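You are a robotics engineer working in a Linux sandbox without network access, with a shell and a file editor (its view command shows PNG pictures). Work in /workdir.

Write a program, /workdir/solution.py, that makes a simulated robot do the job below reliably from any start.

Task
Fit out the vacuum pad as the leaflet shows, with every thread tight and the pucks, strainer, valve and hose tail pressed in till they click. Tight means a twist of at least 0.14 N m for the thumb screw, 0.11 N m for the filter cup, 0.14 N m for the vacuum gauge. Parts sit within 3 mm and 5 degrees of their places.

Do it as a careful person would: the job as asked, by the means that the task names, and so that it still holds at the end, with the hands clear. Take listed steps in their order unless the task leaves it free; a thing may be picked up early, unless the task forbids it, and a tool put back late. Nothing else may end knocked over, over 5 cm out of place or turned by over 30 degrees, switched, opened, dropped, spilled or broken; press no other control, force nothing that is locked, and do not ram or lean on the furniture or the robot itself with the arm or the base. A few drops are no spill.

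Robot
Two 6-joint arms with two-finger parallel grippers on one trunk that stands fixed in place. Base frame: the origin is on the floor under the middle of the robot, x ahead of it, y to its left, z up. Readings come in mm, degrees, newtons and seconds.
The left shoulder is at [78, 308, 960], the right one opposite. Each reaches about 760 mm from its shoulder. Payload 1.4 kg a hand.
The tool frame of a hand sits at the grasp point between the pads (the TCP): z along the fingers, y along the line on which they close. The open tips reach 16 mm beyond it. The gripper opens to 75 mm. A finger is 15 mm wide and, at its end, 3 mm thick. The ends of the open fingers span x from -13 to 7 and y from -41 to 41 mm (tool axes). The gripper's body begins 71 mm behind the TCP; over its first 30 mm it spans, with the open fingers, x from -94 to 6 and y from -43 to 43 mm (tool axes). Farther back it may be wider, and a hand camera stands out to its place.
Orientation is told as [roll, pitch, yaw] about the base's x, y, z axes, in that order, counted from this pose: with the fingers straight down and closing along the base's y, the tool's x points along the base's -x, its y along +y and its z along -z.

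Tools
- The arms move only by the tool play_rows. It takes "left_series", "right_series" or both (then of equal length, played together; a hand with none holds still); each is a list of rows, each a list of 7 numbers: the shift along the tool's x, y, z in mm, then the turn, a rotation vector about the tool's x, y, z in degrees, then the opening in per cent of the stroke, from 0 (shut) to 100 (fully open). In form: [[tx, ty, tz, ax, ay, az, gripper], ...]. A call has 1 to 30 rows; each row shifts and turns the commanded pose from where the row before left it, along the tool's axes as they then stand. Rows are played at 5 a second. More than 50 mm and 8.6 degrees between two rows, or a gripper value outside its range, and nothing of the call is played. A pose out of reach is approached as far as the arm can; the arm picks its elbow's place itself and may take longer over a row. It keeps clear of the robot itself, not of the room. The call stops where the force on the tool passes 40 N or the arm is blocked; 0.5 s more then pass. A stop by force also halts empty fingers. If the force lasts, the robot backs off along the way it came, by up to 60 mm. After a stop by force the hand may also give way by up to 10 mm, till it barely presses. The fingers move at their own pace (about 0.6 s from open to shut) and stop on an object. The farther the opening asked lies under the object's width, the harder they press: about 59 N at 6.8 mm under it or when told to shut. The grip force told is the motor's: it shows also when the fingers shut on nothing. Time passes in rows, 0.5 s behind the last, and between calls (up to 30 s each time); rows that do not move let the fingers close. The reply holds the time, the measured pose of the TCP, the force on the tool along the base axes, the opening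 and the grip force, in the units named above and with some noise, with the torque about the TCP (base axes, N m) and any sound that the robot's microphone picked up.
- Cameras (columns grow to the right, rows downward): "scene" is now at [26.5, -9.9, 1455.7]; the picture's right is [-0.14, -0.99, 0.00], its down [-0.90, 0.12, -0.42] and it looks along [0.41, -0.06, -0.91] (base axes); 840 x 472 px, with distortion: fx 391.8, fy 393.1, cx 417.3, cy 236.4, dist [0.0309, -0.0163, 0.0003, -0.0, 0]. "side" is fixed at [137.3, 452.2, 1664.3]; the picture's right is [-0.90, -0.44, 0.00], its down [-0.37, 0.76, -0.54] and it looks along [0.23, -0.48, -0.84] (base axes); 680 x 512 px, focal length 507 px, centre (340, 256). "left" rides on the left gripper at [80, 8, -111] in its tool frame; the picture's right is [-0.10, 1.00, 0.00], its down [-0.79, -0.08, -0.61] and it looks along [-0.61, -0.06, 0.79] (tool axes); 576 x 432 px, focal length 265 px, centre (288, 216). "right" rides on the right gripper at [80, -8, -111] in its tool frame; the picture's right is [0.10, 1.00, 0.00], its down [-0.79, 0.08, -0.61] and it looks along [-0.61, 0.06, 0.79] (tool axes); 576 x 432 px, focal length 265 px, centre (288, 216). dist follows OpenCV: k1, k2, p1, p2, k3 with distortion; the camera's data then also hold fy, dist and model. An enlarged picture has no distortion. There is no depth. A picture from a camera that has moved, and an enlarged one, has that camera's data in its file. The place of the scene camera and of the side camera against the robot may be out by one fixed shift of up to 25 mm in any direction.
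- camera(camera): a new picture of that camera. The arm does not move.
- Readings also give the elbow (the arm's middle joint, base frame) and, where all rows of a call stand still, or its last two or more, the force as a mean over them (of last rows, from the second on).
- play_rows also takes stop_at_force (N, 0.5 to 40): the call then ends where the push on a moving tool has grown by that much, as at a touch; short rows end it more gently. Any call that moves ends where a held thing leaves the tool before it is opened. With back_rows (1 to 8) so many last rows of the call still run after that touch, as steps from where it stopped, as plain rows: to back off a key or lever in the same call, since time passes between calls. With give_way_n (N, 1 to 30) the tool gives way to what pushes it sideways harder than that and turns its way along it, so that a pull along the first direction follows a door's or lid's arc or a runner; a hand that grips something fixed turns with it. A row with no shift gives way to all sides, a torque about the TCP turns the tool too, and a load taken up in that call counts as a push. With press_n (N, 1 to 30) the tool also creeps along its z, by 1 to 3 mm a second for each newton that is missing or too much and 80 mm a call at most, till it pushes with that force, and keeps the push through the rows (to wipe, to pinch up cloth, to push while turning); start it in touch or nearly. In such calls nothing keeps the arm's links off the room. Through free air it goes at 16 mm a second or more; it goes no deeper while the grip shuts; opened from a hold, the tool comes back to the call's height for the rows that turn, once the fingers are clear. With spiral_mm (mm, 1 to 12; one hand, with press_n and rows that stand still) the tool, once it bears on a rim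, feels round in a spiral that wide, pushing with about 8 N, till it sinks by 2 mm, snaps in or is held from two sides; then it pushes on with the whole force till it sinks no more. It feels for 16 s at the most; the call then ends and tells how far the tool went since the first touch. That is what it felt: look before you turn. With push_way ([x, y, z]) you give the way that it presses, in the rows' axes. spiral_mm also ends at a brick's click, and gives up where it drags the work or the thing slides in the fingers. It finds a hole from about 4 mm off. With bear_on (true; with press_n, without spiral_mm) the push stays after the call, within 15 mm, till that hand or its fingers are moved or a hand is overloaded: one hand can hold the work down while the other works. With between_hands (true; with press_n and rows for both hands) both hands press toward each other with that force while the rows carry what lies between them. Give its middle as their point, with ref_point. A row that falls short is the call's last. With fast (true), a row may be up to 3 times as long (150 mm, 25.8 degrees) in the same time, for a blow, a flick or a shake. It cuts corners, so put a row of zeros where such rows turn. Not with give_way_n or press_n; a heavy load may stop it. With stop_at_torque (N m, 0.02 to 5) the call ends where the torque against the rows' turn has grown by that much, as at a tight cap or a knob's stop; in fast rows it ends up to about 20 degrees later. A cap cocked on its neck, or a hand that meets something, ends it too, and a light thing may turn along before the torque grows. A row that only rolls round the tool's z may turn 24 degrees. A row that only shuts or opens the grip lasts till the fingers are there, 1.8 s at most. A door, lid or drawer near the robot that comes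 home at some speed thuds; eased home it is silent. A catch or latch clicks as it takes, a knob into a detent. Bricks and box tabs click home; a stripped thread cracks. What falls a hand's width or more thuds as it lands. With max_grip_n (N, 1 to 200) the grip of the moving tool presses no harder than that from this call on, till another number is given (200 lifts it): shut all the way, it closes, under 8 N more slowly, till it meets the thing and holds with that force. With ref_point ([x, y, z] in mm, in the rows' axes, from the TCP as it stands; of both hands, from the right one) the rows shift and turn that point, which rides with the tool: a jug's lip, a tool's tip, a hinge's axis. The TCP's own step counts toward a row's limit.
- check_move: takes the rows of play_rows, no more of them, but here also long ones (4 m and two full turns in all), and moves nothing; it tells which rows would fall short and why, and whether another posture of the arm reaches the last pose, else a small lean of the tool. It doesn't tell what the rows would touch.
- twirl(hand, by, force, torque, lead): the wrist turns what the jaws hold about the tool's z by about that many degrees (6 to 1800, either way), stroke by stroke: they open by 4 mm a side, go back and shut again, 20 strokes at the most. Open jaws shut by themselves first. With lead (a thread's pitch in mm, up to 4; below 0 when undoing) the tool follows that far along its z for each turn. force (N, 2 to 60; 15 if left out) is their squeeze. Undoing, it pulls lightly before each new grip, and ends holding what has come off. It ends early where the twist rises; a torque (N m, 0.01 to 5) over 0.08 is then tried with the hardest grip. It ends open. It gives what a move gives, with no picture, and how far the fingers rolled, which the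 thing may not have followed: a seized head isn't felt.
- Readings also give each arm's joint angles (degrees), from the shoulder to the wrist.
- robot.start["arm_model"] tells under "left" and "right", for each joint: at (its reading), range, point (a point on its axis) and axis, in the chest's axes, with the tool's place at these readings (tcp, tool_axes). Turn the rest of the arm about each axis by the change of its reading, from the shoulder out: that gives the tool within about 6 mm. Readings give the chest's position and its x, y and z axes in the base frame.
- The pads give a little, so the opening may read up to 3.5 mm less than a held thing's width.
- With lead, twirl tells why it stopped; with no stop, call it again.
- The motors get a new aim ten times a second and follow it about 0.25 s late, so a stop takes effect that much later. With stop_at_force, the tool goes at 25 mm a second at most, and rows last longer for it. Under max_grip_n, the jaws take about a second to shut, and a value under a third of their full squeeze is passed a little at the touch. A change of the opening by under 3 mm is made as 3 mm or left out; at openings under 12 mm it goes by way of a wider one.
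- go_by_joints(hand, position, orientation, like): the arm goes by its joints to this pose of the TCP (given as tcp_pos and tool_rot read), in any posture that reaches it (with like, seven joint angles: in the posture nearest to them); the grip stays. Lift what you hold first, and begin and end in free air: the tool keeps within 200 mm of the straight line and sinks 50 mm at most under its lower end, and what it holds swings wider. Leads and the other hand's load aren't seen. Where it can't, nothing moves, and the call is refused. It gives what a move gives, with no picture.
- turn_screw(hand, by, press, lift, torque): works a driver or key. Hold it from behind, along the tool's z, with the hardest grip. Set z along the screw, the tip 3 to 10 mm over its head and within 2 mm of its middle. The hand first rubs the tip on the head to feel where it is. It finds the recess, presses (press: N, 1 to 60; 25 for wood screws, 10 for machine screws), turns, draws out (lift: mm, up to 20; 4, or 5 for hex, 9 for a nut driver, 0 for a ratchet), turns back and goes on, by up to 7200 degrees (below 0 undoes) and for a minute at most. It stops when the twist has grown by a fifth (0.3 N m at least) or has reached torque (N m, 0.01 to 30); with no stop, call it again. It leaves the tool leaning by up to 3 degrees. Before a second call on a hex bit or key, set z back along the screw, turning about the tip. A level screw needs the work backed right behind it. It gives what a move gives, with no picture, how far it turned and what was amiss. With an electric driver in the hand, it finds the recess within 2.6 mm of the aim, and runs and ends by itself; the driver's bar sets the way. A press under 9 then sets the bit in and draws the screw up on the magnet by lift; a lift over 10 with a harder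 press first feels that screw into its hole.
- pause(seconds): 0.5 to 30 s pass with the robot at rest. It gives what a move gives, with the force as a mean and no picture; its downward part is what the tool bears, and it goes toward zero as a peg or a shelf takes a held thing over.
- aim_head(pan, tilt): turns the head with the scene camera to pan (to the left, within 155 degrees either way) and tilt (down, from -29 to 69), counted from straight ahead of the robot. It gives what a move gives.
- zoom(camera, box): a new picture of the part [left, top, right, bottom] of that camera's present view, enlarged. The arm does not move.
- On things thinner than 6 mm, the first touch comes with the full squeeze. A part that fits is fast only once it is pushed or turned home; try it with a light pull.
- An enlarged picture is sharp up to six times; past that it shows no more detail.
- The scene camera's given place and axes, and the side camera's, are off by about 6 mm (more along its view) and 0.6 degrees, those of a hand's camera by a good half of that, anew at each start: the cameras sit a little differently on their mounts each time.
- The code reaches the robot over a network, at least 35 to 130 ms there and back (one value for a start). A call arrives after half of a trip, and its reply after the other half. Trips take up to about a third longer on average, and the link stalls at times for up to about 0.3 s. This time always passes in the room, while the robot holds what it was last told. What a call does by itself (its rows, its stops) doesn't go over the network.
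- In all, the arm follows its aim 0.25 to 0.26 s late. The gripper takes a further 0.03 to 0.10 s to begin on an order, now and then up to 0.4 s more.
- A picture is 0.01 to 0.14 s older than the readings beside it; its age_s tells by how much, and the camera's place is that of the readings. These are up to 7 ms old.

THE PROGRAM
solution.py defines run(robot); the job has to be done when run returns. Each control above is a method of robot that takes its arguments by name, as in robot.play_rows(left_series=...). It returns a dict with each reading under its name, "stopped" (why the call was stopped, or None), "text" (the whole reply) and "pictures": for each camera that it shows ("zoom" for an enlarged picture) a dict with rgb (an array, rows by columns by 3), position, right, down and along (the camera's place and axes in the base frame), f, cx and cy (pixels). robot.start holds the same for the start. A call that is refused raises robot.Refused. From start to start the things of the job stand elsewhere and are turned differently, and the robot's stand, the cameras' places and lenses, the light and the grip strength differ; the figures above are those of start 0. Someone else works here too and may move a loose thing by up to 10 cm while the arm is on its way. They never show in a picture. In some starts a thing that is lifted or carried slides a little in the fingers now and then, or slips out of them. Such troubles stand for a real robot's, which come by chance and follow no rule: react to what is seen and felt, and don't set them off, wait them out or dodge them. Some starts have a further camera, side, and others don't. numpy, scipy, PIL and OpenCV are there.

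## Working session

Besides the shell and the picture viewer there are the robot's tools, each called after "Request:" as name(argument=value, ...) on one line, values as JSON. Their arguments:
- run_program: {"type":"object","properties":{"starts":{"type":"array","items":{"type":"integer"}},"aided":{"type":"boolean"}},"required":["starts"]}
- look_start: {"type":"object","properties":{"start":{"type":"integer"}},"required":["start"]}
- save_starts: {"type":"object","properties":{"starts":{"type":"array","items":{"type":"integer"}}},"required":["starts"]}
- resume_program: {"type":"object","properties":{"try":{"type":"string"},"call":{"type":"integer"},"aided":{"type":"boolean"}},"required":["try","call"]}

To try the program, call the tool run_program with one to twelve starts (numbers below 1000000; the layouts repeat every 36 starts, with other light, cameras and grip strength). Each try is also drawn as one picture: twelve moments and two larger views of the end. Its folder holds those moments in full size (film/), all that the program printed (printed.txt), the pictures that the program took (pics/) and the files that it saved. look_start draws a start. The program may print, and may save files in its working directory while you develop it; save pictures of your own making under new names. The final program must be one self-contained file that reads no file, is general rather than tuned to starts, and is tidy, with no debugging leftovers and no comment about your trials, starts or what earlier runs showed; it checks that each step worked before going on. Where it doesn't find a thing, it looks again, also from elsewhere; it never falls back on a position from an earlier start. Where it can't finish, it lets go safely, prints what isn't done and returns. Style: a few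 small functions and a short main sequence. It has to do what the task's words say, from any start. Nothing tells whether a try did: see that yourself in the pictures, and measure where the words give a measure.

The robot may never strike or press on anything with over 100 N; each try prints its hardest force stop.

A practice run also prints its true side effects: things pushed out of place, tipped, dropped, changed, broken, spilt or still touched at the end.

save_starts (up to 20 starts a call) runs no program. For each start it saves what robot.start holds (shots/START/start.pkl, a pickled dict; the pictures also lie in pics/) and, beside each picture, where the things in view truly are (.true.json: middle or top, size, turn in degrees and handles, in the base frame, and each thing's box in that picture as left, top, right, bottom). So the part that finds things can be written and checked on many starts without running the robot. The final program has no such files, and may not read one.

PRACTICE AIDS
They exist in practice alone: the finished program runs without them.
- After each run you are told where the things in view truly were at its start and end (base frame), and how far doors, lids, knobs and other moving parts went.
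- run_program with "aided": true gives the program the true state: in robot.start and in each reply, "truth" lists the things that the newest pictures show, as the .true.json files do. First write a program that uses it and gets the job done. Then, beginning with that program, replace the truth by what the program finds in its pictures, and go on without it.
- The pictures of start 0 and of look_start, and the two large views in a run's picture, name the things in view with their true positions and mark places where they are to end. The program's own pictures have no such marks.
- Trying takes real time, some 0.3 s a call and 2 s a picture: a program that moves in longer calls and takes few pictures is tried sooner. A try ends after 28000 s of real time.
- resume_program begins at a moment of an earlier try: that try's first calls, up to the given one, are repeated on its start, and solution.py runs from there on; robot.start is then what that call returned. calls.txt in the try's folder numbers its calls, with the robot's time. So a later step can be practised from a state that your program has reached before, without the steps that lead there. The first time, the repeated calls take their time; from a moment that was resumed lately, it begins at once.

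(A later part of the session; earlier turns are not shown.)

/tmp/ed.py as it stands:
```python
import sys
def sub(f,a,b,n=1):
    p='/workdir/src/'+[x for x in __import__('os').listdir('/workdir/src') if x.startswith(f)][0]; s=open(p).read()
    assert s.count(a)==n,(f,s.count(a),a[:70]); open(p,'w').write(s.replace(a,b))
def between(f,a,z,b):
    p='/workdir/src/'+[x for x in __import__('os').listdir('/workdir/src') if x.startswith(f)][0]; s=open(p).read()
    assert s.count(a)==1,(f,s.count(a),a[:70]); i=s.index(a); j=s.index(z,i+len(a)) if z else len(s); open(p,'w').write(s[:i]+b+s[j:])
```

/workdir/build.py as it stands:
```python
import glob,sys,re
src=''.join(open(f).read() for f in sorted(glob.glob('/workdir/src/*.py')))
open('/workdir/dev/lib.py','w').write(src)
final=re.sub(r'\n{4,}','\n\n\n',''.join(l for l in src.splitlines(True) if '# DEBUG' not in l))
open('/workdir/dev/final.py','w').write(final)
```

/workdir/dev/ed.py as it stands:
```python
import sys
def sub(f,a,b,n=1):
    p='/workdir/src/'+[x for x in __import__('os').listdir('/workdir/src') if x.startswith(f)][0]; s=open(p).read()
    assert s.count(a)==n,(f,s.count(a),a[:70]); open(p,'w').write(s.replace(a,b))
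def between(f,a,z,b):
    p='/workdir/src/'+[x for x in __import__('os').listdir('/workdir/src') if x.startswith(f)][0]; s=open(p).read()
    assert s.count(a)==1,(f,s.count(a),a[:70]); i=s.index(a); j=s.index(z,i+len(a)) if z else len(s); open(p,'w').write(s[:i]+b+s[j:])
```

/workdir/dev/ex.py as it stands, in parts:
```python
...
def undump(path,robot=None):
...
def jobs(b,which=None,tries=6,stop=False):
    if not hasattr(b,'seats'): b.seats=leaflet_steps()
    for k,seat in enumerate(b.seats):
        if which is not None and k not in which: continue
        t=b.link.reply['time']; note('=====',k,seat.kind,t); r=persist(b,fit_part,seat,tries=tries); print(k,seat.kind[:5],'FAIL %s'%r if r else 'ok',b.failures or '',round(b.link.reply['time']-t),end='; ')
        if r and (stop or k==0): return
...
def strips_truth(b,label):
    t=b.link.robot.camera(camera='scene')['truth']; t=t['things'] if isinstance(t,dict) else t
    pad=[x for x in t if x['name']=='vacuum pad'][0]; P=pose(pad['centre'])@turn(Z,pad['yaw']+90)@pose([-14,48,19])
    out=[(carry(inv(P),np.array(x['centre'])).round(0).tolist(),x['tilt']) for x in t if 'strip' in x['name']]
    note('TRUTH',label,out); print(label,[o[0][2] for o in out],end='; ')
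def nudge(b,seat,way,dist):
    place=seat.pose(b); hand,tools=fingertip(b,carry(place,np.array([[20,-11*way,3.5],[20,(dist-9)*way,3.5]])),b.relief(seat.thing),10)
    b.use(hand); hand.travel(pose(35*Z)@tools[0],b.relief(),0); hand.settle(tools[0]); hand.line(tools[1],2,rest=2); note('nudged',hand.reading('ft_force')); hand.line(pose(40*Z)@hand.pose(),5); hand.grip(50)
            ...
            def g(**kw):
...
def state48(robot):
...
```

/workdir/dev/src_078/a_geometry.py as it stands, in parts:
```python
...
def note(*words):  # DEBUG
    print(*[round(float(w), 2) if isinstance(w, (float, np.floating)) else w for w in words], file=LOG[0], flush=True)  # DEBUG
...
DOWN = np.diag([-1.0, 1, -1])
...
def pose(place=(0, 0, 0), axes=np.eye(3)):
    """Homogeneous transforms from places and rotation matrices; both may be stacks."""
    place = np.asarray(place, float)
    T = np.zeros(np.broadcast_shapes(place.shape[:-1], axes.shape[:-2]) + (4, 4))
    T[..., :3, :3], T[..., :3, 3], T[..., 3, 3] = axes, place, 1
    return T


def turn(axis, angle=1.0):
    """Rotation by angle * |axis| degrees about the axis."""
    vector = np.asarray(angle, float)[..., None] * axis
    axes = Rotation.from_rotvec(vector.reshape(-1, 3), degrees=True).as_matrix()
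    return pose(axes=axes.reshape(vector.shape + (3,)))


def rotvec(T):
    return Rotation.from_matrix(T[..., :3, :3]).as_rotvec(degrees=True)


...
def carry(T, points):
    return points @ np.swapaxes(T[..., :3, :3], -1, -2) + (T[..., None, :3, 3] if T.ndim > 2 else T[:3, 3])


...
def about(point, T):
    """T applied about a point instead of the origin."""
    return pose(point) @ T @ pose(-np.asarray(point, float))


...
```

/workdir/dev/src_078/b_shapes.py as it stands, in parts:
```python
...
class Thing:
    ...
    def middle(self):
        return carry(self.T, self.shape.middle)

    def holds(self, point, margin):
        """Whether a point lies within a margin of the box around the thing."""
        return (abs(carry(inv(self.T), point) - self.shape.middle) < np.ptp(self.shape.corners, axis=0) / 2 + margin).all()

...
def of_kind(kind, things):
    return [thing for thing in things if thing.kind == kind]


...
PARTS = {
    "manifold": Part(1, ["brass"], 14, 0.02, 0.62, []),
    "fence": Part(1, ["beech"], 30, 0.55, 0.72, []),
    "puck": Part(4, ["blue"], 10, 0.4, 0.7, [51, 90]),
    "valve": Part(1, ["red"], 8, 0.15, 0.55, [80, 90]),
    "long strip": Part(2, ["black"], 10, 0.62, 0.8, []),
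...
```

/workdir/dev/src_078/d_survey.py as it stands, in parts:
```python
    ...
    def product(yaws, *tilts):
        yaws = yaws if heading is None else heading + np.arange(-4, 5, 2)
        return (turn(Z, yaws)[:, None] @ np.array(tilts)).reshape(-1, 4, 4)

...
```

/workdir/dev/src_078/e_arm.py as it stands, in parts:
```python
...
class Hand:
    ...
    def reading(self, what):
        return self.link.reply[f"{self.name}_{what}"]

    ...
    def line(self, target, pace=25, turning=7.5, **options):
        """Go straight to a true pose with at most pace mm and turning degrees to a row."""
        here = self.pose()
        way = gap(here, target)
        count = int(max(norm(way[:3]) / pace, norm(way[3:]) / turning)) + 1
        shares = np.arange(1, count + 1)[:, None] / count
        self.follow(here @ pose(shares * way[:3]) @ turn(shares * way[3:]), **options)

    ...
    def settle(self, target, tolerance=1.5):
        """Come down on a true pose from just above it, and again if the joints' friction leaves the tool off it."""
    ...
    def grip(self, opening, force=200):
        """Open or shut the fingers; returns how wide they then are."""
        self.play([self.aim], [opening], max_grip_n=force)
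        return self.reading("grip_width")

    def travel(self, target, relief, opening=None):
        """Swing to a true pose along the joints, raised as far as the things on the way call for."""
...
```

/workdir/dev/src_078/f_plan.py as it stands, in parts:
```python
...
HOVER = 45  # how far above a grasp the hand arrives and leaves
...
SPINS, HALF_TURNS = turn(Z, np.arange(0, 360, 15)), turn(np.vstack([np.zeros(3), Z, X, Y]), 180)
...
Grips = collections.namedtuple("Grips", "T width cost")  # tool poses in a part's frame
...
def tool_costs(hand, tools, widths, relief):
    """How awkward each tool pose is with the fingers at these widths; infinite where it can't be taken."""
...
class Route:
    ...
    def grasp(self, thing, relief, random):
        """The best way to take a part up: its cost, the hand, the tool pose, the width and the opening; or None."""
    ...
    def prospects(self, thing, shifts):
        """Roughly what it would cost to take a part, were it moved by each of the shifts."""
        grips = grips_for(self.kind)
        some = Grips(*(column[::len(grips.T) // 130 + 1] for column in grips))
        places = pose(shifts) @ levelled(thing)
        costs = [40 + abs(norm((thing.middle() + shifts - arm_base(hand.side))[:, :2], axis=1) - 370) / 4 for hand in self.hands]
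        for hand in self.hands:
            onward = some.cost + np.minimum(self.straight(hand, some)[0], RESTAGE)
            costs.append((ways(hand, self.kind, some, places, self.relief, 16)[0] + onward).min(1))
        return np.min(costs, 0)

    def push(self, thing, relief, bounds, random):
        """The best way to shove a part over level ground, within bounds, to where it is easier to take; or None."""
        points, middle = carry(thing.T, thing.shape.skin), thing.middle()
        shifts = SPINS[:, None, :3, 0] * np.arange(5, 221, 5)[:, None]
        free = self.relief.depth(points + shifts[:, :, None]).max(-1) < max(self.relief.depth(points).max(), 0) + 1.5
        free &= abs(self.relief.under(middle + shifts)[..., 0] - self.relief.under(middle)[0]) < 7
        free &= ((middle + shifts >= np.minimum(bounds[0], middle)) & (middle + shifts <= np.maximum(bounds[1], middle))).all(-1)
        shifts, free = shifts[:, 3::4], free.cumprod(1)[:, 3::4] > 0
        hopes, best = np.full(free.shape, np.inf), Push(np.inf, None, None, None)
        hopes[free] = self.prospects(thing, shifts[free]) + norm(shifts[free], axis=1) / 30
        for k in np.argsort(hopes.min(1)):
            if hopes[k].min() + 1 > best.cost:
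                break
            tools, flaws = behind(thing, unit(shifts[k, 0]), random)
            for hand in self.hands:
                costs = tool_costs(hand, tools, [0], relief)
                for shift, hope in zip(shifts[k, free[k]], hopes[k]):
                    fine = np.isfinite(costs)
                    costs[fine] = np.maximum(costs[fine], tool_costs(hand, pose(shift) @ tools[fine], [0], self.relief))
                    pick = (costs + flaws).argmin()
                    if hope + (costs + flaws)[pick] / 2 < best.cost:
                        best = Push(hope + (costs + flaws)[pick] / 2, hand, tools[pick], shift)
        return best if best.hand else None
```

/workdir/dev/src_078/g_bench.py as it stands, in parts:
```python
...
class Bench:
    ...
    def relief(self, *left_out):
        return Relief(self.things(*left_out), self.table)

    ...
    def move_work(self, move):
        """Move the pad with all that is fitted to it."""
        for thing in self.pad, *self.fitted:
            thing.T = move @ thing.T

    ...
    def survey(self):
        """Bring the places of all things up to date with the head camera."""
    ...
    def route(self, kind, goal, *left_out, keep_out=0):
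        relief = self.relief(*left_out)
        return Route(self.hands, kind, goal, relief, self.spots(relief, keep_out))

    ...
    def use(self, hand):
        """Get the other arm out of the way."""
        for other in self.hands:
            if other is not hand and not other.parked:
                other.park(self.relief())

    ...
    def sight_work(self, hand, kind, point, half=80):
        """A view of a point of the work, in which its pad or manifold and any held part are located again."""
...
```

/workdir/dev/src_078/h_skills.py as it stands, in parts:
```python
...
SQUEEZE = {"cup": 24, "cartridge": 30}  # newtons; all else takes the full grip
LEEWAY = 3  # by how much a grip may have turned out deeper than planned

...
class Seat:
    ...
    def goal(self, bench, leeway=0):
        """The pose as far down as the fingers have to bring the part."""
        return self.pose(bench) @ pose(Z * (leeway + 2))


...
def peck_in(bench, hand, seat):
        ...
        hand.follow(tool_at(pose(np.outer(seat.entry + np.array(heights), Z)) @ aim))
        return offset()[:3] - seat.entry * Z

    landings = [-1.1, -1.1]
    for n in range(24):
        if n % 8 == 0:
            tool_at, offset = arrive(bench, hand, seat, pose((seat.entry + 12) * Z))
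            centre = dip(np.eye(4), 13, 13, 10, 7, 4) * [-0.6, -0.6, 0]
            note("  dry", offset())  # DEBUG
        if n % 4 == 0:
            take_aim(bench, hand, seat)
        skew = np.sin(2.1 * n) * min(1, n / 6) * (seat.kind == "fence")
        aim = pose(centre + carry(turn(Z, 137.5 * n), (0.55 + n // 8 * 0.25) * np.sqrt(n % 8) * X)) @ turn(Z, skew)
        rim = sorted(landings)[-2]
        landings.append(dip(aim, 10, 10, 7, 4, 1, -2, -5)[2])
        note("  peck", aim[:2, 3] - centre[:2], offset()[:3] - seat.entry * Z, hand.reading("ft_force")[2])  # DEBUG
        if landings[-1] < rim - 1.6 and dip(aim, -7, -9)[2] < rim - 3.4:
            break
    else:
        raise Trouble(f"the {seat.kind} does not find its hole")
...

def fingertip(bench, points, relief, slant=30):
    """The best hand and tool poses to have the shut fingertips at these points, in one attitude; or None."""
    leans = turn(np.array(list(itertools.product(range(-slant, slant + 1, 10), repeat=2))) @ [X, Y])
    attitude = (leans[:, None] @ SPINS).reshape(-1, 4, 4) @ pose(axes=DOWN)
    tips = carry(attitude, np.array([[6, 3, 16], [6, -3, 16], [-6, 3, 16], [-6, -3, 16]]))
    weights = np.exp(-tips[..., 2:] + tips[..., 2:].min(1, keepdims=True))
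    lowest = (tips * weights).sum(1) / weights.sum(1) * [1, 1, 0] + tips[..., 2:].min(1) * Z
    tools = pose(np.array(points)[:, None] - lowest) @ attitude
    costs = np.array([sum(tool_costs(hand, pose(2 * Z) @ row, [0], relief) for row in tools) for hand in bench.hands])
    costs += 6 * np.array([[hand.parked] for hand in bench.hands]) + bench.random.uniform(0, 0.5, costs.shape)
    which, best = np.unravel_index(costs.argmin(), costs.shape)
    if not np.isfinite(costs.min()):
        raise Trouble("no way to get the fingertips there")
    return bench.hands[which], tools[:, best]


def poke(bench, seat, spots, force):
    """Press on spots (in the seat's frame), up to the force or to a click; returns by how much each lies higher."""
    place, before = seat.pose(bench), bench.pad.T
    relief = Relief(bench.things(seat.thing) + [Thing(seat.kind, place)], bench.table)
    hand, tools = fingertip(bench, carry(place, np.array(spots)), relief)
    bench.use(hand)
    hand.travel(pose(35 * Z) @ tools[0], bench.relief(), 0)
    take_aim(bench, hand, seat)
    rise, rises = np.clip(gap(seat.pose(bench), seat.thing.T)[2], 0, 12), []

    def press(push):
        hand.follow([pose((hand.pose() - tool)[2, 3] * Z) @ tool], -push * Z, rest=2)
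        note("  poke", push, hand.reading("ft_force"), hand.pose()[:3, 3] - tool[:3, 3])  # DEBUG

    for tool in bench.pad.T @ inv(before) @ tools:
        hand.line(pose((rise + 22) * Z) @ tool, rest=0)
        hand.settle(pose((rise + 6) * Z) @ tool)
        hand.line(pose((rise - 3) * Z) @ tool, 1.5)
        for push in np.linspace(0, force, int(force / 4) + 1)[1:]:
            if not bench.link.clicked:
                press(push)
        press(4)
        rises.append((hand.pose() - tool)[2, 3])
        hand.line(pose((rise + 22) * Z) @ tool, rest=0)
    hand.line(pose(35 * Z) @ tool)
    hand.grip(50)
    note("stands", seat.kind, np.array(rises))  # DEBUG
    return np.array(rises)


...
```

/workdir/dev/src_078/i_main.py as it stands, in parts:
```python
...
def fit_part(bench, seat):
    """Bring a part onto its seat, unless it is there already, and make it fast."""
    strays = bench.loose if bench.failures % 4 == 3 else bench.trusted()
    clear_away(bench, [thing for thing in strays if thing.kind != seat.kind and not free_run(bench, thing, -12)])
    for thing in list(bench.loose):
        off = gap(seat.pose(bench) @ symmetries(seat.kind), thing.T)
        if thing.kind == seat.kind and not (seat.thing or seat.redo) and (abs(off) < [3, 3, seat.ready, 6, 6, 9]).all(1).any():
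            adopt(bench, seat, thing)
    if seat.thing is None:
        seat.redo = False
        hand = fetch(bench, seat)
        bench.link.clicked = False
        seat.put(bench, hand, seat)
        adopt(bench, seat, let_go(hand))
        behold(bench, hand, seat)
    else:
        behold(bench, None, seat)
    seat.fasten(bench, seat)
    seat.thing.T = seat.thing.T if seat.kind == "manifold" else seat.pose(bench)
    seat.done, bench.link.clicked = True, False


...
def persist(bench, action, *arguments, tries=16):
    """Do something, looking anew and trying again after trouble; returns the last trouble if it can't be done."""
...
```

View /workdir/pics/m.png

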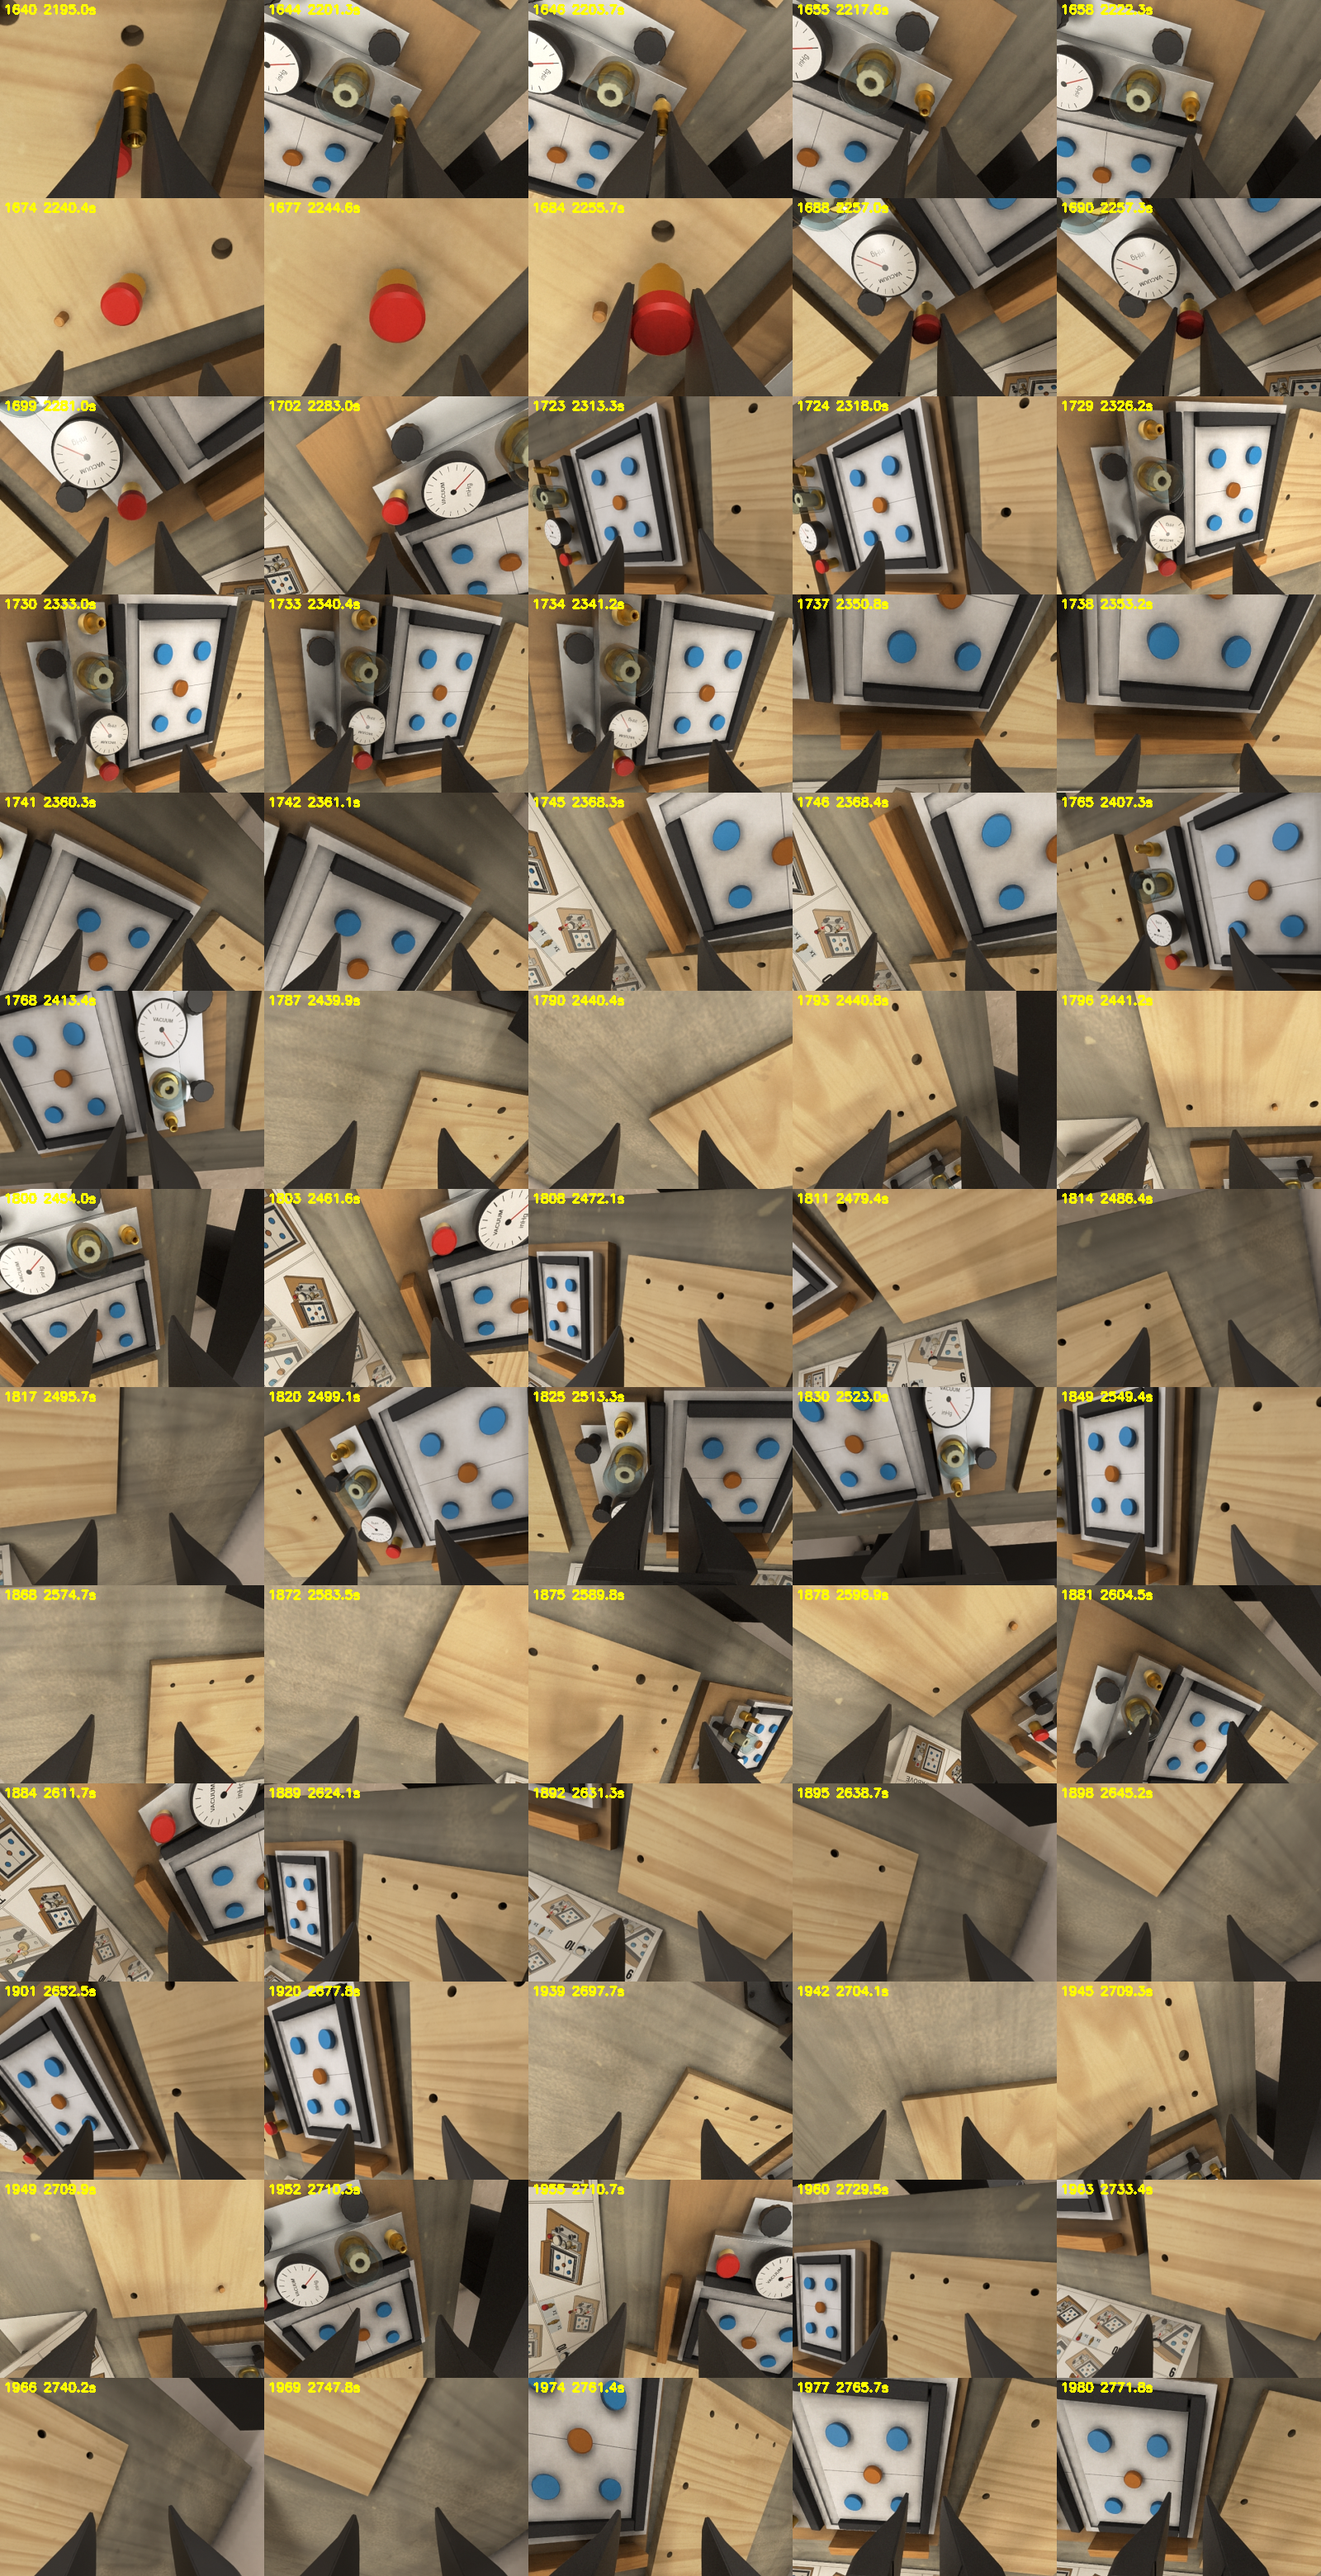

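```bash
cd /workdir/dev; cat > p90.py <<'EOF'
from ed import *
sub('f', '''        some = Grips(*(column[::len(grips.T) // 130 + 1] for column in grips))
''', '''        some = Grips(*(column[::len(grips.T) * len(shifts) // 45000 + 1] for column in grips))
''')
sub('f', '''        shifts = SPINS[:, None, :3, 0] * np.arange(5, 221, 5)[:, None]
''', '''        headings = turn(Z, np.degrees(np.arctan2(thing.T[1, 0], thing.T[0, 0]))) @ SPINS
        shifts = headings[:, None, :3, 0] * np.arange(5, 221, 5)[:, None]
''')
sub('h', '''            note("  dry", offset())  # DEBUG
''', '''            note("  dry", offset())  # DEBUG
            if seat.kind in ("cartridge", "gauge"):
                hand.grip(0, EASY_GRIP)
''')
sub('h', '''LEEWAY = 3 ''', '''EASY_GRIP = 10  # newtons, at which a part can right itself in the fingers instead of jolting the work
LEEWAY = 3 ''')
sub('h', '''def fingertip(bench, points, relief, slant=30):
    """The best hand and tool poses to have the shut fingertips at these points, in one attitude; or None."""
    leans = turn(np.array(list(itertools.product(range(-slant, slant + 1, 10), repeat=2))) @ [X, Y])
    attitude = (leans[:, None] @ SPINS).reshape(-1, 4, 4) @ pose(axes=DOWN)
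''', '''def fingertip(bench, points, relief, heading=0 * X):
    """The best hand and tool poses to have the shut fingertips at these points, in one attitude.

    Given a heading, the fingers' sloping backs do not face that way."""
    leans = turn(np.array(list(itertools.product(range(-30, 31, 10), repeat=2))) @ [X, Y])
    attitude = (leans[:, None] @ SPINS).reshape(-1, 4, 4) @ pose(axes=DOWN)
    attitude = attitude[(attitude[:, :3, 0] @ heading > -0.2) & (attitude[:, :3, 2] @ heading > -0.2)]
''')
sub('h', '''def poke(bench, seat, spots, force):''', '''def sweep_gap(bench):
    """Run the fingertips along the dark gap between plate and manifold, to slide out a strip that may lie in it."""
    way, before = np.sign(bench.pad.T[0, 0]), bench.pad.T
    heading, points = way * before[:3, 0], carry(before, np.array([[way * x, -82, 1] for x in range(-105, 16, 20)]))
    bench.loose = [thing for thing in bench.loose if not bench.pad.holds(thing.middle() - 20 * Z, 5)]
    bench.doubted = [thing for thing in bench.doubted if not bench.pad.holds(thing.middle() - 20 * Z, 5)]
    hand, tools = fingertip(bench, points, bench.relief(), heading)
    note("sweep", hand.name, tools[0][:3, :3].T @ before[:3, :3])  # DEBUG
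    bench.use(hand)
    for _ in range(2):
        hand.travel(pose(HOVER * Z) @ tools[0], bench.relief(), 0)
        bench.sight_work(hand, "pad", points[3], 110)
        moved = bench.pad.T @ inv(before) @ tools
        hand.settle(moved[0])
        for tool in moved[1:]:
            hand.line(tool, 4, push=0.5 * heading, rest=0)
            note("  swept", (hand.pose() - tool)[:3, 3] @ before[:3, :3], hand.reading("ft_force"))  # DEBUG
            if (tool - hand.pose())[:3, 3] @ heading > 8:
                break
        hand.line(pose(-4 * heading) @ hand.pose(), 4, rest=0)
        hand.line(hand.pose() @ pose(-HOVER * Z), 10)
    bench.survey()


def poke(bench, seat, spots, force):''')
sub('i', '''    strays = bench.loose if''', '''    sure = [thing for thing in of_kind(seat.kind, bench.loose) if thing.quality > PARTS[seat.kind].sure and not in_gap(bench, thing)]
    if "strip" in seat.kind and bench.failures % 4 == 2 and not (seat.thing or sure):
        sweep_gap(bench)
    strays = bench.loose if''')
sub('h', '''def sweep_gap(bench):''', '''def in_gap(bench, thing):
    return (abs(carry(inv(bench.pad.T), thing.middle())[:2] - [0, -83]) < [60, 8]).all()


def sweep_gap(bench):''')
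EOF
python3 p90.py && python3 /workdir/build.py && sed -i 's/,b.relief(seat.thing),10)/,b.relief(seat.thing))/' ex.py
cat > gp2.py <<'EOF'
import sys; sys.path.insert(0,'/workdir/dev')
from ex import *
b=undump('/workdir/dev/ck/r48.pkl')
s=of_kind('long strip',b.loose)[0]; seat=b.seats[8]
r=b.route(s.kind,seat.goal(b),s); print(s.middle(),b.bounds,b.table,b.pad.T)
t=time.time(); p=r.push(s,b.relief(),b.bounds,b.random); print(p and (p.cost,p.hand.name,p.shift,p.tool[:3,2]),time.time()-t)
for k in (16,17): b.fitted.append(Thing(b.seats[k].kind,b.seats[k].pose(b)))
for yaw in (0,-25,25):
  for dy in (0,60,-60):
    M=about(b.pad.T[:3,3],turn(Z,yaw))@pose([0,dy,0]); b.move_work(M)
    P=b.pad.T; t=time.time()
    try:
        h,tools=fingertip(b,carry(P,np.array([[x,-82,1] for x in range(-105,16,20)])),b.relief(),P[:3,0]); print(yaw,dy,h.name,(tools[0][:3,:3].T@P[:3,:3]).round(2).tolist(),tool_costs(h,pose(2*Z)@tools,[0],b.relief()),time.time()-t)
    except Trouble as e: print(yaw,dy,e)
    b.move_work(inv(M))
EOF
cd /workdir; OMP_NUM_THREADS=1 python3 dev/gp2.py
```

```text
[360.6 117.8 746.2] [[ 249.2 -559.3  641.2]
 [ 709.2  480.7  839.2]] 740.2695957240934 [[  1.    0.   -0.  360. ]
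 [ -0.    1.    0.    8.6]
 [  0.   -0.    1.  777.3]
 [  0.    0.    0.    1. ]]
(np.float64(19.695679616866386), 'left', array([-100. ,    0.6,    0. ]), array([ 0.3, -0.3, -0.9])) 0.2751634120941162
0 0 right [[0.5, -0.86, -0.09], [-0.85, -0.51, 0.15], [-0.17, -0.0, -0.98]] [0.6 0.6 1.6 1.7 5.7 1.8 5.9] 0.23839282989501953
0 60 right [[0.5, -0.86, -0.09], [-0.85, -0.51, 0.15], [-0.17, -0.0, -0.98]] [0.6 0.7 1.7 1.8 5.9 2.  6.3] 0.23512768745422363
0 -60 right [[0.5, -0.86, -0.09], [-0.85, -0.51, 0.15], [-0.17, -0.0, -0.98]] [0.5 0.6 1.6 1.6 5.6 1.7 5.7] 0.25632452964782715
-25 0 right [[0.18, -0.98, -0.0], [-0.98, -0.18, 0.0], [-0.0, 0.0, -1.0]] [0.4 1.4 2.9 2.9 2.9 2.9 5.4] 0.27025341987609863
-25 60 right [[0.19, -0.98, -0.04], [-0.97, -0.18, -0.17], [0.16, 0.07, -0.98]] [0.5 1.5 1.5 1.5 3.  3.  5.5] 0.29777979850769043
-25 -60 right [[0.43, -0.9, -0.0], [-0.89, -0.42, 0.17], [-0.16, -0.07, -0.98]] [0.5 1.5 5.6 3.1 5.6 5.6 5.6] 0.2514462471008301
25 0 right [[0.1, -0.98, -0.15], [-0.99, -0.09, -0.09], [0.07, 0.16, -0.98]] [0.5 1.5 1.5 1.5 3.  1.5 5.6] 0.2967870235443115
25 60 right [[0.1, -0.98, -0.15], [-0.99, -0.09, -0.09], [0.07, 0.16, -0.98]] [0.4 1.4 1.5 1.5 3.  1.5 5.5] 0.3082234859466553
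25 -60 right [[0.1, -0.98, -0.15], [-0.99, -0.09, -0.09], [0.07, 0.16, -0.98]] [0.6 0.7 1.7 1.7 3.2 1.7 5.7] 0.32337474822998047
```

```bash
cd /workdir; ls runs/084_start48 | head -20; cat runs/084_start48/solution.py 2>/dev/null | head -40; tail -30 runs/084_start48/log.txt | cut -c1-170
```

```text
calls.txt
film
film.png
log.txt
pics
printed.txt
sh
solution.py
import sys; sys.path.insert(0,'/workdir/dev'); from ex import *
@safe
def run(robot):
    b=state48(robot)
    seat=b.seats[15]; K=Kick(b,robot); seat.thing.T=seat.pose(b)@pose(3*Z)
    held,rng=b.sight_held,lib.turning_range
    for n,(force,off) in enumerate(((200,3*Y),(8,3*X))):
        K.on=False; note('===== cycle',n)
        twist(b,seat,-1,340)
        thing=seat.thing; b.fitted.remove(thing); b.loose.append(thing); seat.thing=None
        hand=fetch(b,seat)
        axis=hand.hold[1,:3]; true=hand.hold
        hand.hold=hand.hold@about(-11*Z,turn(axis,8)); b.sight_held=lambda *a:None
        hand.grip(0,force); K.on=True; K.last=None
        seat.put(b,hand,seat); note('closing',hand.pose()[:3,1]); adopt(b,seat,let_go(hand)); b.sight_held=held; behold(b,hand,seat)
        def shifted(bench,seat):
            h,t=rng(bench,seat); return h,pose(off)@t
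        lib.turning_range=shifted
        twist(b,seat,1,100); lib.turning_range=rng
        print(n,K.events); K.events=[]
    twist(b,seat,1,3000); print(K.events)
   stir [ 0.2 -0.7  0.9] 3.6
   stir [ 0.4 -1.   0.7] 3.1
   stir [ 0.4 -1.4  0.8] 2.7
   stir [ 0.2 -1.   0.9] 2.2
   stir [-0.2  0.1  1.1] 2.6
  down [ 0.1  0.4  3.2 -0.1  0.1  0.2] 2.6
closing [-0.2  1.  -0. ]
 work manifold 0.61 [ 0.   0.9  0.1  0.  -0.1  0.1]
measure gauge 0.6 [-0.5 -0.3  4.4 -0.   0.9  0. ]
   #17 measure
 work manifold 0.73 [-1.8  0.9  0.3  0.1  0.  -0. ]
measure gauge 0.61 [ 0.5 -0.3  3.4 -0.4  0.1  0. ]
   #18 measure
  settle [-0.8  0.4  0.1]
strokes right 19 1 tilt 0.36
  stroke 2258.8 18 40.7 [-0.  -2.4  0.4  0.3  0.1 -0.5] 0.03 0
 work manifold 0.74 [ 0.7 -0.2 -0.   0.   0.   0.1]
measure gauge 0.59 [ 0.4 -0.4  3.2 -0.3 -0.1  0. ]
   #19 measure
  settle [-0.5 -0.3 -0.7]
strokes right 19 1 tilt 0.33
  stroke 2285.6 18 40.6 [-1.6 -0.2  0.2  0.1 -0.2 -0.5] 0.03 0
  stroke 2300.6 18 40.6 [-1.3  0.1  2.1  0.4 -0.2 -0.5] 0.04 0
  stroke 2315.5 18 40.6 [-0.4 -0.3  1.7  0.  -0.2 -0.5] 0.03 0
  stroke 2330.8 18 40.6 [-1.2 -0.2  1.4  0.2 -0.2 -0.5] 0.01 0
  stroke 2345.8 18 40.7 [-0.5 -0.1  2.1 -0.  -0.2 -1.3] 0.2 0
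  stroke 2352.8 2 41.1 [-1.1 -0.4  1.   0.2 -0.  -2.9] 0.38 1
STOPPED play_rows 2361.0 stopped in row 1 (right hand): the held thing left the tool; the commanded pose is now the measured one
SHORT [] 1 ['run', 'run', 'twist', 'stroke', 'follow']
ERR Trouble('stopped in row 1 (right hand): the held thing left the tool; the commanded pose is now the measured one') [(21, 'run'), (2113, 'twist'), (2090, 'stroke'), (9
```

```bash
cd /workdir/dev; python3 - <<'EOF'
from ed import *
sub('h','(attitude[:, :3, 2] @ heading > -0.2)','(attitude[:, :3, 2] @ heading > -0.1)')
EOF
cd /workdir; python3 build.py; cat > solution.py <<'EOF'
import sys; sys.path.insert(0,'/workdir/dev'); from ex import *
@safe
def run(robot):
    b=state48(robot)
    seat=b.seats[9]
    note('===== nudge'); nudge(b,seat,1,24); persist(b,stand_back,tries=2); strips_truth(b,'nudged')
    persist(b,review,[seat],tries=2); print('done?',seat.done)
    keep=[t for t in b.loose if t.kind=='long strip' and t.middle()[1]>80]
    jobs(b,[8],tries=8); persist(b,stand_back,tries=2); strips_truth(b,'8')
    jobs(b,[9],tries=8); persist(b,stand_back,tries=2); strips_truth(b,'9')
EOF
```

```text
(no output)
```

Request:
resume_program(try="078_start48", call=1467, aided=true)

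```text
start 48: the program ran to its end; ended at 2984 s after 626 calls; force stops 0; side effects: none; picture: runs/085_start48/film.png
truly, at the start (base frame, mm): vacuum pad middle [430.0, -40.0, 758.0], turned -90.0 degrees; long seal strip middle [460.0, 330.0, 764.0], turned -90.0 degrees; long seal strip middle [460.0, 286.0, 764.0], turned -90.0 degrees; short seal strip middle [302.0, 142.0, 764.0], turned 66.0 degrees; short seal strip middle [460.0, 198.0, 764.0], turned -90.0 degrees; wooden fence middle [460.0, 150.0, 770.0], turned 0.0 degrees; manifold block middle [530.0, -406.0, 778.0], turned -140.0 degrees; filter cartridge middle [418.0, -240.0, 770.0], turned -90.0 degrees; thumb screw middle [320.0, -350.0, 767.0], turned -90.0 degrees; thumb screw middle [337.0, -447.0, 748.0], turned -36.0 degrees; bronze strainer middle [320.0, -295.0, 758.0], turned -90.0 degrees; support puck middle [286.0, 405.0, 748.0], turned -176.0 degrees; support puck middle [320.0, 265.0, 757.0], turned -90.0 degrees; support puck middle [320.0, 215.0, 757.0], turned -90.0 degrees; support puck middle [424.0, 366.0, 748.0], turned -61.0 degrees; filter cup middle [472.0, -240.0, 778.0], turned -90.0 degrees
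truly, at the end (base frame, mm): vacuum pad middle [395.0, -40.0, 758.0], turned -90.0 degrees; long seal strip middle [381.0, -52.0, 779.0], turned 90.0 degrees; long seal strip middle [295.0, 118.0, 746.0], turned -6.0 degrees; short seal strip middle [347.0, 279.0, 764.0], turned 150.0 degrees; short seal strip middle [456.0, 12.0, 779.0], turned 180.0 degrees; wooden fence middle [495.0, 8.0, 772.0], turned -90.0 degrees; manifold block middle [380.0, -102.0, 780.0], turned -90.0 degrees; filter cartridge middle [352.0, -101.0, 802.0], turned 134.0 degrees; thumb screw middle [420.0, -137.0, 775.0], turned 141.0 degrees; thumb screw middle [340.0, -137.0, 775.0], turned 88.0 degrees; bronze strainer middle [381.0, 8.0, 777.0], turned -150.0 degrees; support puck middle [419.0, 35.0, 777.0], turned -177.0 degrees; support puck middle [343.0, -19.0, 777.0], turned -45.0 degrees; support puck middle [343.0, 35.0, 777.0], turned 0.0 degrees; support puck middle [419.0, -19.0, 777.0], turned -91.0 degrees; filter cup middle [352.0, -101.0, 804.0], turned -152.0 degrees
nudged [4.0, -31.0, 5.0, 2.0]; done? False
Trying again, as the long strip is not where it was
Trying again, as the long strip had to be shoved
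Trying again, as the long strip had to be shoved
Trying again, as the long strip had to be shoved
Trying again, as the long strip is not where it was
Trying again, as the long strip is not where it was
Trying again, as the long strip is not where it was
Trying again, as there is no way to take the long strip
8 long  FAIL there is no way to take the long strip 7 641; 8 [4.0, -31.0, -13.0, 2.0]; Trying again, as the long strip is not where it was
Trying again, as the long strip is wedged
9 long  ok 2 323; 9 [2.0, -31.0, -13.0, 2.0]; cpu 396
```

```bash
cd /workdir; grep -v "settle\|  lay\|poke\|anchor" runs/085_start48/log.txt | cut -c1-170 | head -190
```

```text
===== nudge
nudged [2.3, 3.8, 2.3]
TRUTH nudged [([0.0, -61.0, 4.0], 22), ([1.0, 109.0, -31.0], 90), ([-77.0, 2.0, 5.0], 20), ([75.0, 0.0, 2.0], 0)]
 work pad 0.66 [-1.   1.8  0.2 -0.  -0.  -0.1]
measure long strip 0.62 [ -0.   -0.    2.3 -20.9   0.    0.1]
   TRUE long strip [  0. -61.   4.] 0.0 22
   #1 measure
===== 8 long strip 1997.0
 rest/free 0.76 0.83 6.3 [-0.1 -0.2 -1.9]
   #2 inspect
 substance 0.86
 seen long strip 0.65 4.3 [ 0.  -2.4  0.1] 0.11
TROUBLE the long strip is not where it was 2006.2
found long strip 0.77 [360.6 117.8   6. ] 1.09
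found short strip 0.65 [283.4  11.7  43. ] 0.15
   #3 survey
 rest/free 0.69 0.76 18.11 [ 0.1 -1.2  3.6]
   #4 inspect
 substance 0.91
 seen short strip 0.63 5.96 [-2.   1.2 -1.6] 23.22
take short strip left 43.25 1.84 tilt 0.24 12 28
   #5 hover
 substance 1
 seen short strip 0.83 6.73 [ 1.2 -2.4 -0.1] 23.05
 grip 10.7 [ 0.5  0.3 -0.5  0.   0.  -0.2]
 lifted 11.28 [-0.3, 0.2, -0.9]
 strip width 10.7 12
 held 0.85 [-0.6  0.3  0.2  0.   0.  -0. ]
set down 41.41 [328.4 279.2 778. ] tilt 0.06 0.0
 rest/free 0.88 0.89 1.87 [ 0.1 -0.7 -1.2]
   #6 inspect
 substance 0.98
 seen long strip 0.87 4.6 [ 0.5 -1.6 -0.8] 0.03
awkward None 18.61 [44.3]
shove long strip left 18.61 [-100.     0.7    0. ] tilt 15.15
  gone 7.0 [-2.3 -0.2  0.4] [2.1, -0.6, 0.5]
  gone 17.0 [-10.7  -1.4   2.2] [2.8, -0.7, -0.4]
  gone 27.0 [-16.5  -1.5   3.5] [3.5, -0.3, 1.2]
  gone 37.0 [-26.1  -2.4   5.5] [3.0, -0.7, 0.9]
  gone 47.0 [-35.4  -2.7   7. ] [3.5, 0.1, 0.3]
  gone 57.0 [-41.5  -2.8   6.9] [3.7, 0.0, 1.5]
  gone 67.0 [-50.7  -3.6   8. ] [3.0, 0.7, 1.3]
  gone 77.0 [-58.8  -4.9   9. ] [2.4, -1.5, 1.9]
TROUBLE the long strip had to be shoved 2202.5
   #7 survey
 rest/free 0.85 0.87 6.74 [ 2.2 -1.2  3.2]
   #8 inspect
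 substance 1
 seen long strip 0.85 6.36 [0.9 1.4 0.7] 0.38
awkward 22.97 15.21 [54.5]
shove long strip right 15.21 [-20.    0.8   0. ] tilt 21.26
  gone 7.0 [-2.8 -0.6  1.5] [2.9, 0.7, 0.8]
  gone 17.0 [-9.9  0.5  2.2] [3.0, 1.9, 1.3]
  gone 27.0 [-18.3   2.1   4.3] [1.8, 1.2, -0.4]
TROUBLE the long strip had to be shoved 2242.2
   #9 survey
 rest/free 0.68 0.68 12.93 [ -2.1  -7.2 -10.7]
   #10 inspect
 substance 0.98
 seen long strip 0.67 4.79 [-0.1 -3.2 -0.1] 0.35
awkward None 14.57 [56.4]
shove long strip left 14.57 [-40.   1.   0.] tilt 14.01
  gone 7.0 [-5.7  1.2 -1.7] [2.6, -1.0, -1.7]
  gone 17.0 [-12.   -0.4   0.1] [3.2, -0.7, 0.6]
  gone 27.0 [-20.3  -1.9   2.1] [0.5, -0.8, 0.1]
  gone 37.0 [-27.7  -1.7   2.7] [1.6, -1.3, 0.3]
  gone 47.0 [-37.   -1.5   3.8] [2.5, -1.4, -0.2]
TROUBLE the long strip had to be shoved 2284.2
found long strip 0.73 [274.6 119.2   5.9] 1.05
   #11 survey
 rest/free 0.58 0.56 28.94 [-4.2 -4.7  6.4]
   #12 inspect
 substance 0.6
 seen long strip 0.35 4.41 [ 0.1 -0.   0.1] 20.92
TROUBLE the long strip is not where it was 2310.1
found long strip 0.73 [274.6 119.2   5.8] 0.99
found long strip 0.58 [358.8 -53.7  42.8] 1.17
   #13 survey
 rest/free 0.49 0.6 15.76 [ 1.1 -2.5  7.1]
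   #14 inspect
 substance 0.63
 seen long strip 0.38 6.46 [1.  0.  3.6] 15.76
TROUBLE the long strip is not where it was 2431.0
found long strip 0.74 [274.6 119.2   5.8] 0.97
found long strip 0.49 [358.9 -53.8  42.8] 1.22
   #15 survey
sweep right [[ 0.  -1.  -0.2]
 [-1.   0.  -0.2]
 [ 0.2  0.2 -1. ]]
 work pad 0.65 [-0.6  0.1  0.1 -0.  -0.   0.1]
  swept [ 1.6  2.3 -0.2] [-1.7, -0.4, 0.5]
  swept [-14.7  -0.   -0.6] [-5.2, -0.6, 3.7]
 work pad 0.64 [ 0.6  0.1  0.1  0.1 -0.   0. ]
  swept [1.7 1.4 2. ] [-1.0, -1.5, 0.1]
  swept [-10.   -1.9  -0.1] [-1.9, -1.2, 0.7]
found long strip 0.74 [274.6 119.1   5.9] 1.05
found long strip 0.64 [358.7 -52.6  43.1] 0.94
   #16 survey
 rest/free 0.47 0.58 13.02 [-0.9 -1.7  6.7]
   #17 inspect
 substance 0.57
 seen long strip 0.33 5.79 [-0.4  0.5  1.8] 13.02
TROUBLE the long strip is not where it was 2518.0
found long strip 0.73 [274.6 119.1   5.9] 1.01
found long strip 0.53 [359.1 -52.6  43.1] 0.37
   #18 survey
 rest/free 0.69 0.91 7.5 [-0.9  3.5 -8.8]
   #19 inspect
 substance 1.0
 seen long strip 0.91 4.23 [-0.8  4.5 -8.7] 7.5
awkward None None [45.1]
TROUBLE there is no way to take the long strip 2638.0
found long strip 0.74 [274.6 119.1   5.8] 0.98
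found long strip 0.45 [323.8 100.6  25.5] 16.39
   #20 survey
TRUTH 8 [([0.0, -60.0, 4.0], 25), ([-86.0, 110.0, -31.0], 90), ([-33.0, 271.0, -13.0], 0), ([75.0, 1.0, 2.0], 0)]
===== 9 long strip 2651.9
 rest/free 0.5 0.6 23.17 [17.2  4.4 25. ]
   #21 inspect
 substance 1
 seen long strip 0.6 6.43 [-29.4  26.4  18.1] 23.17
TROUBLE the long strip is not where it was 2673.0
found long strip 0.73 [274.6 119.2   5.8] 0.97
found long strip 0.45 [359.2 -52.6  43.1] 0.23
   #22 survey
 work pad 0.68 [-1.   1.6  0.3 -0.1  0.   0.1]
measure long strip 0.62 [ -0.1  -1.4   3.3 -31.2   0.1  -0.1]
   TRUE long strip [  0. -60.   4.] 0.0 25
   #23 measure
TROUBLE the long strip is wedged 2704.3
sweep right [[ 0.  -1.  -0.2]
 [-1.  -0.   0. ]
 [-0.   0.2 -1. ]]
 work pad 0.67 [-0.1 -0.7 -0.5  0.1 -0.   0.2]
  swept [2.2 0.7 0.6] [-2.5, -1.6, 0.4]
  swept [-2.7 -0.7  0. ] [-2.2, -0.3, 1.0]
  swept [0.3 0.1 0.5] [-2.0, -0.9, 0.3]
  swept [2.8 0.4 0.9] [-2.0, -1.5, 0.2]
  swept [2.2 0.  0.5] [-2.4, -1.0, 0.1]
  swept [2.  1.  1.8] [-1.6, -1.3, -0.2]
 work pad 0.65 [ 0.1 -0.  -0.   0.  -0.  -0.1]
  swept [2.5 1.7 0.1] [-1.4, -1.4, -0.6]
  swept [3.1 0.4 1. ] [-0.7, -1.2, -0.1]
  swept [2.8 0.6 1. ] [-2.0, -0.9, 0.3]
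  swept [2.9 1.4 1.4] [-1.0, -0.3, -0.4]
  swept [3.6 0.7 0.8] [-1.6, -0.8, 0.9]
  swept [2.9 1.8 2.2] [-1.4, -1.0, 0.3]
found long strip 0.73 [274.6 119.2   5.8] 0.97
found long strip 0.6 [360.  -46.7  43.4] 3.12
   #24 survey
 rest/free 0.73 0.75 8.42 [-24.9 -12.4  36.2]
   #25 inspect
 substance 1
 seen long strip 0.73 4.49 [-0.  -3.4 -5. ] 0.07
take long strip right 4.18 3.72 tilt 0.05 12 28
   #26 hover
 substance 1
 seen long strip 0.58 4.53 [-9.2  4.3  0. ] 0.19
take long strip right 3.41 2.95 tilt 0.18 12 28
   #27 hover
 substance 1
 seen long strip 0.58 4.56 [8.4 0.2 0. ] 0.36
take long strip right 3.45 2.99 tilt 0.35 12 28
   #28 hover
 substance 1
 seen long strip 0.56 4.43 [ 2.6 -7.1 -0. ] 0.13
take long strip right 4.99 4.53 tilt 0.12 12 19
   #29 hover
 substance 1
 seen long strip 0.57 4.54 [-12.5   5.1   0. ] 0.09
 grip 11.4 [ 0.7 -0.9 -0.4 -0.  -0.   0. ]
 lifted 6.89 [0.0, -0.5, -0.5]
 strip width 11.4 12
 held 0.77 [ 1.6  0.7 -0.1 -0.   0.1 -0. ]
set down 30.46 [419.1 171.5 777.8] tilt 60.0 30.0
 rest/free 0.78 0.86 3.59 [-1.7  4.2 20.5]
   #30 inspect
 substance 1
 seen long strip 0.78 6.66 [-2.9 10.6  1.2] 0.61
take long strip left 3.88 2.87 tilt 10.01 12 28
   #31 hover
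 substance 1
 seen long strip 0.73 4.6 [0.5 1.4 0. ] 0.64
 grip 11.4 [ 0.  -0.6 -0.3  0.1 -0.  -0.1]
 lifted 11.23 [-0.7, 0.7, -1.5]
 strip width 11.4 12
 held 0.85 [-0.6 -0.3 -0.1  0.   0.   0.1]
set down 30.62 [416.  175.5 778. ] tilt 60.52 30.0
 rest/free 0.85 0.88 0.98 [-0.2 -0.1  0.5]
   #32 inspect
```

```bash
cd /workdir; cat > dev/gp3.py <<'EOF'
import sys; sys.path.insert(0,'/workdir/dev')
from ex import *
b=undump('/workdir/dev/ck/r48.pkl')
s=of_kind('long strip',b.loose)[0]; seat=b.seats[8]
print([ (x.T[:3,3],rotvec(x.T)) for x in b.boards], s.T)
r=b.route(s.kind,seat.goal(b),s)
for dx in (-40,-55,-70,-86,-100,-110):
  for dy in (0,1.5):
    t=Thing(s.kind,pose([dx,dy,0])@s.T); g=r.grasp(t,b.relief(s),b.random); print(dx,dy,g and (round(g.cost,1),round(g.effort,1),g.hand.name,g.opening,g.tool[:3,3],g.tool[:3,2]),r.prospects(s,np.array([[dx,dy,0]])))
fs=sorted(__import__('glob').glob('runs/085_start48/sh/*.jpg'))
ims=[cv2.resize(cv2.imread(fs[k-1]),(533,400)) for k in (2,6,8,10,19,12)]
cv2.imwrite('pics/m.png',np.vstack([np.hstack(ims[:3]),np.hstack(ims[3:])]))
EOF
OMP_NUM_THREADS=1 python3 dev/gp3.py
```

```text
[(array([410.5, 240.7, 740.2]), array([-0. ,  0. , -0.3])), (array([ 407.9, -319.3,  740.2]), array([ 0. , -0.1, -0.2]))] [[  1.    0.    0.  360.6]
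 [ -0.    1.    0.  117.8]
 [ -0.   -0.    1.  746.2]
 [  0.    0.    0.    1. ]]
-40 0 None [53.]
-40 1.5 None [53.2]
-55 0 None [56.]
-55 1.5 None [56.3]
-70 0 (np.float64(14.4), np.float64(12.1), 'left', np.int64(28), array([244. , 118.1, 764.5]), array([-0.4,  0. , -0.9])) [13.1]
-70 1.5 (np.float64(14.7), np.float64(12.4), 'left', np.int64(19), array([244. , 119.6, 764.5]), array([-0.4,  0. , -0.9])) [13.1]
-86 0 None [62.1]
-86 1.5 None [62.4]
-100 0 (np.float64(14.5), np.float64(13.2), 'right', np.int64(19), array([262.9, 117.8, 761.5]), array([-0.2,  0. , -1. ])) [13.7]
-100 1.5 (np.float64(14.6), np.float64(13.3), 'right', np.int64(19), array([262.9, 119.3, 761.5]), array([-0.2,  0. , -1. ])) [13.4]
-110 0 None [62.3]
-110 1.5 None [62.6]
```

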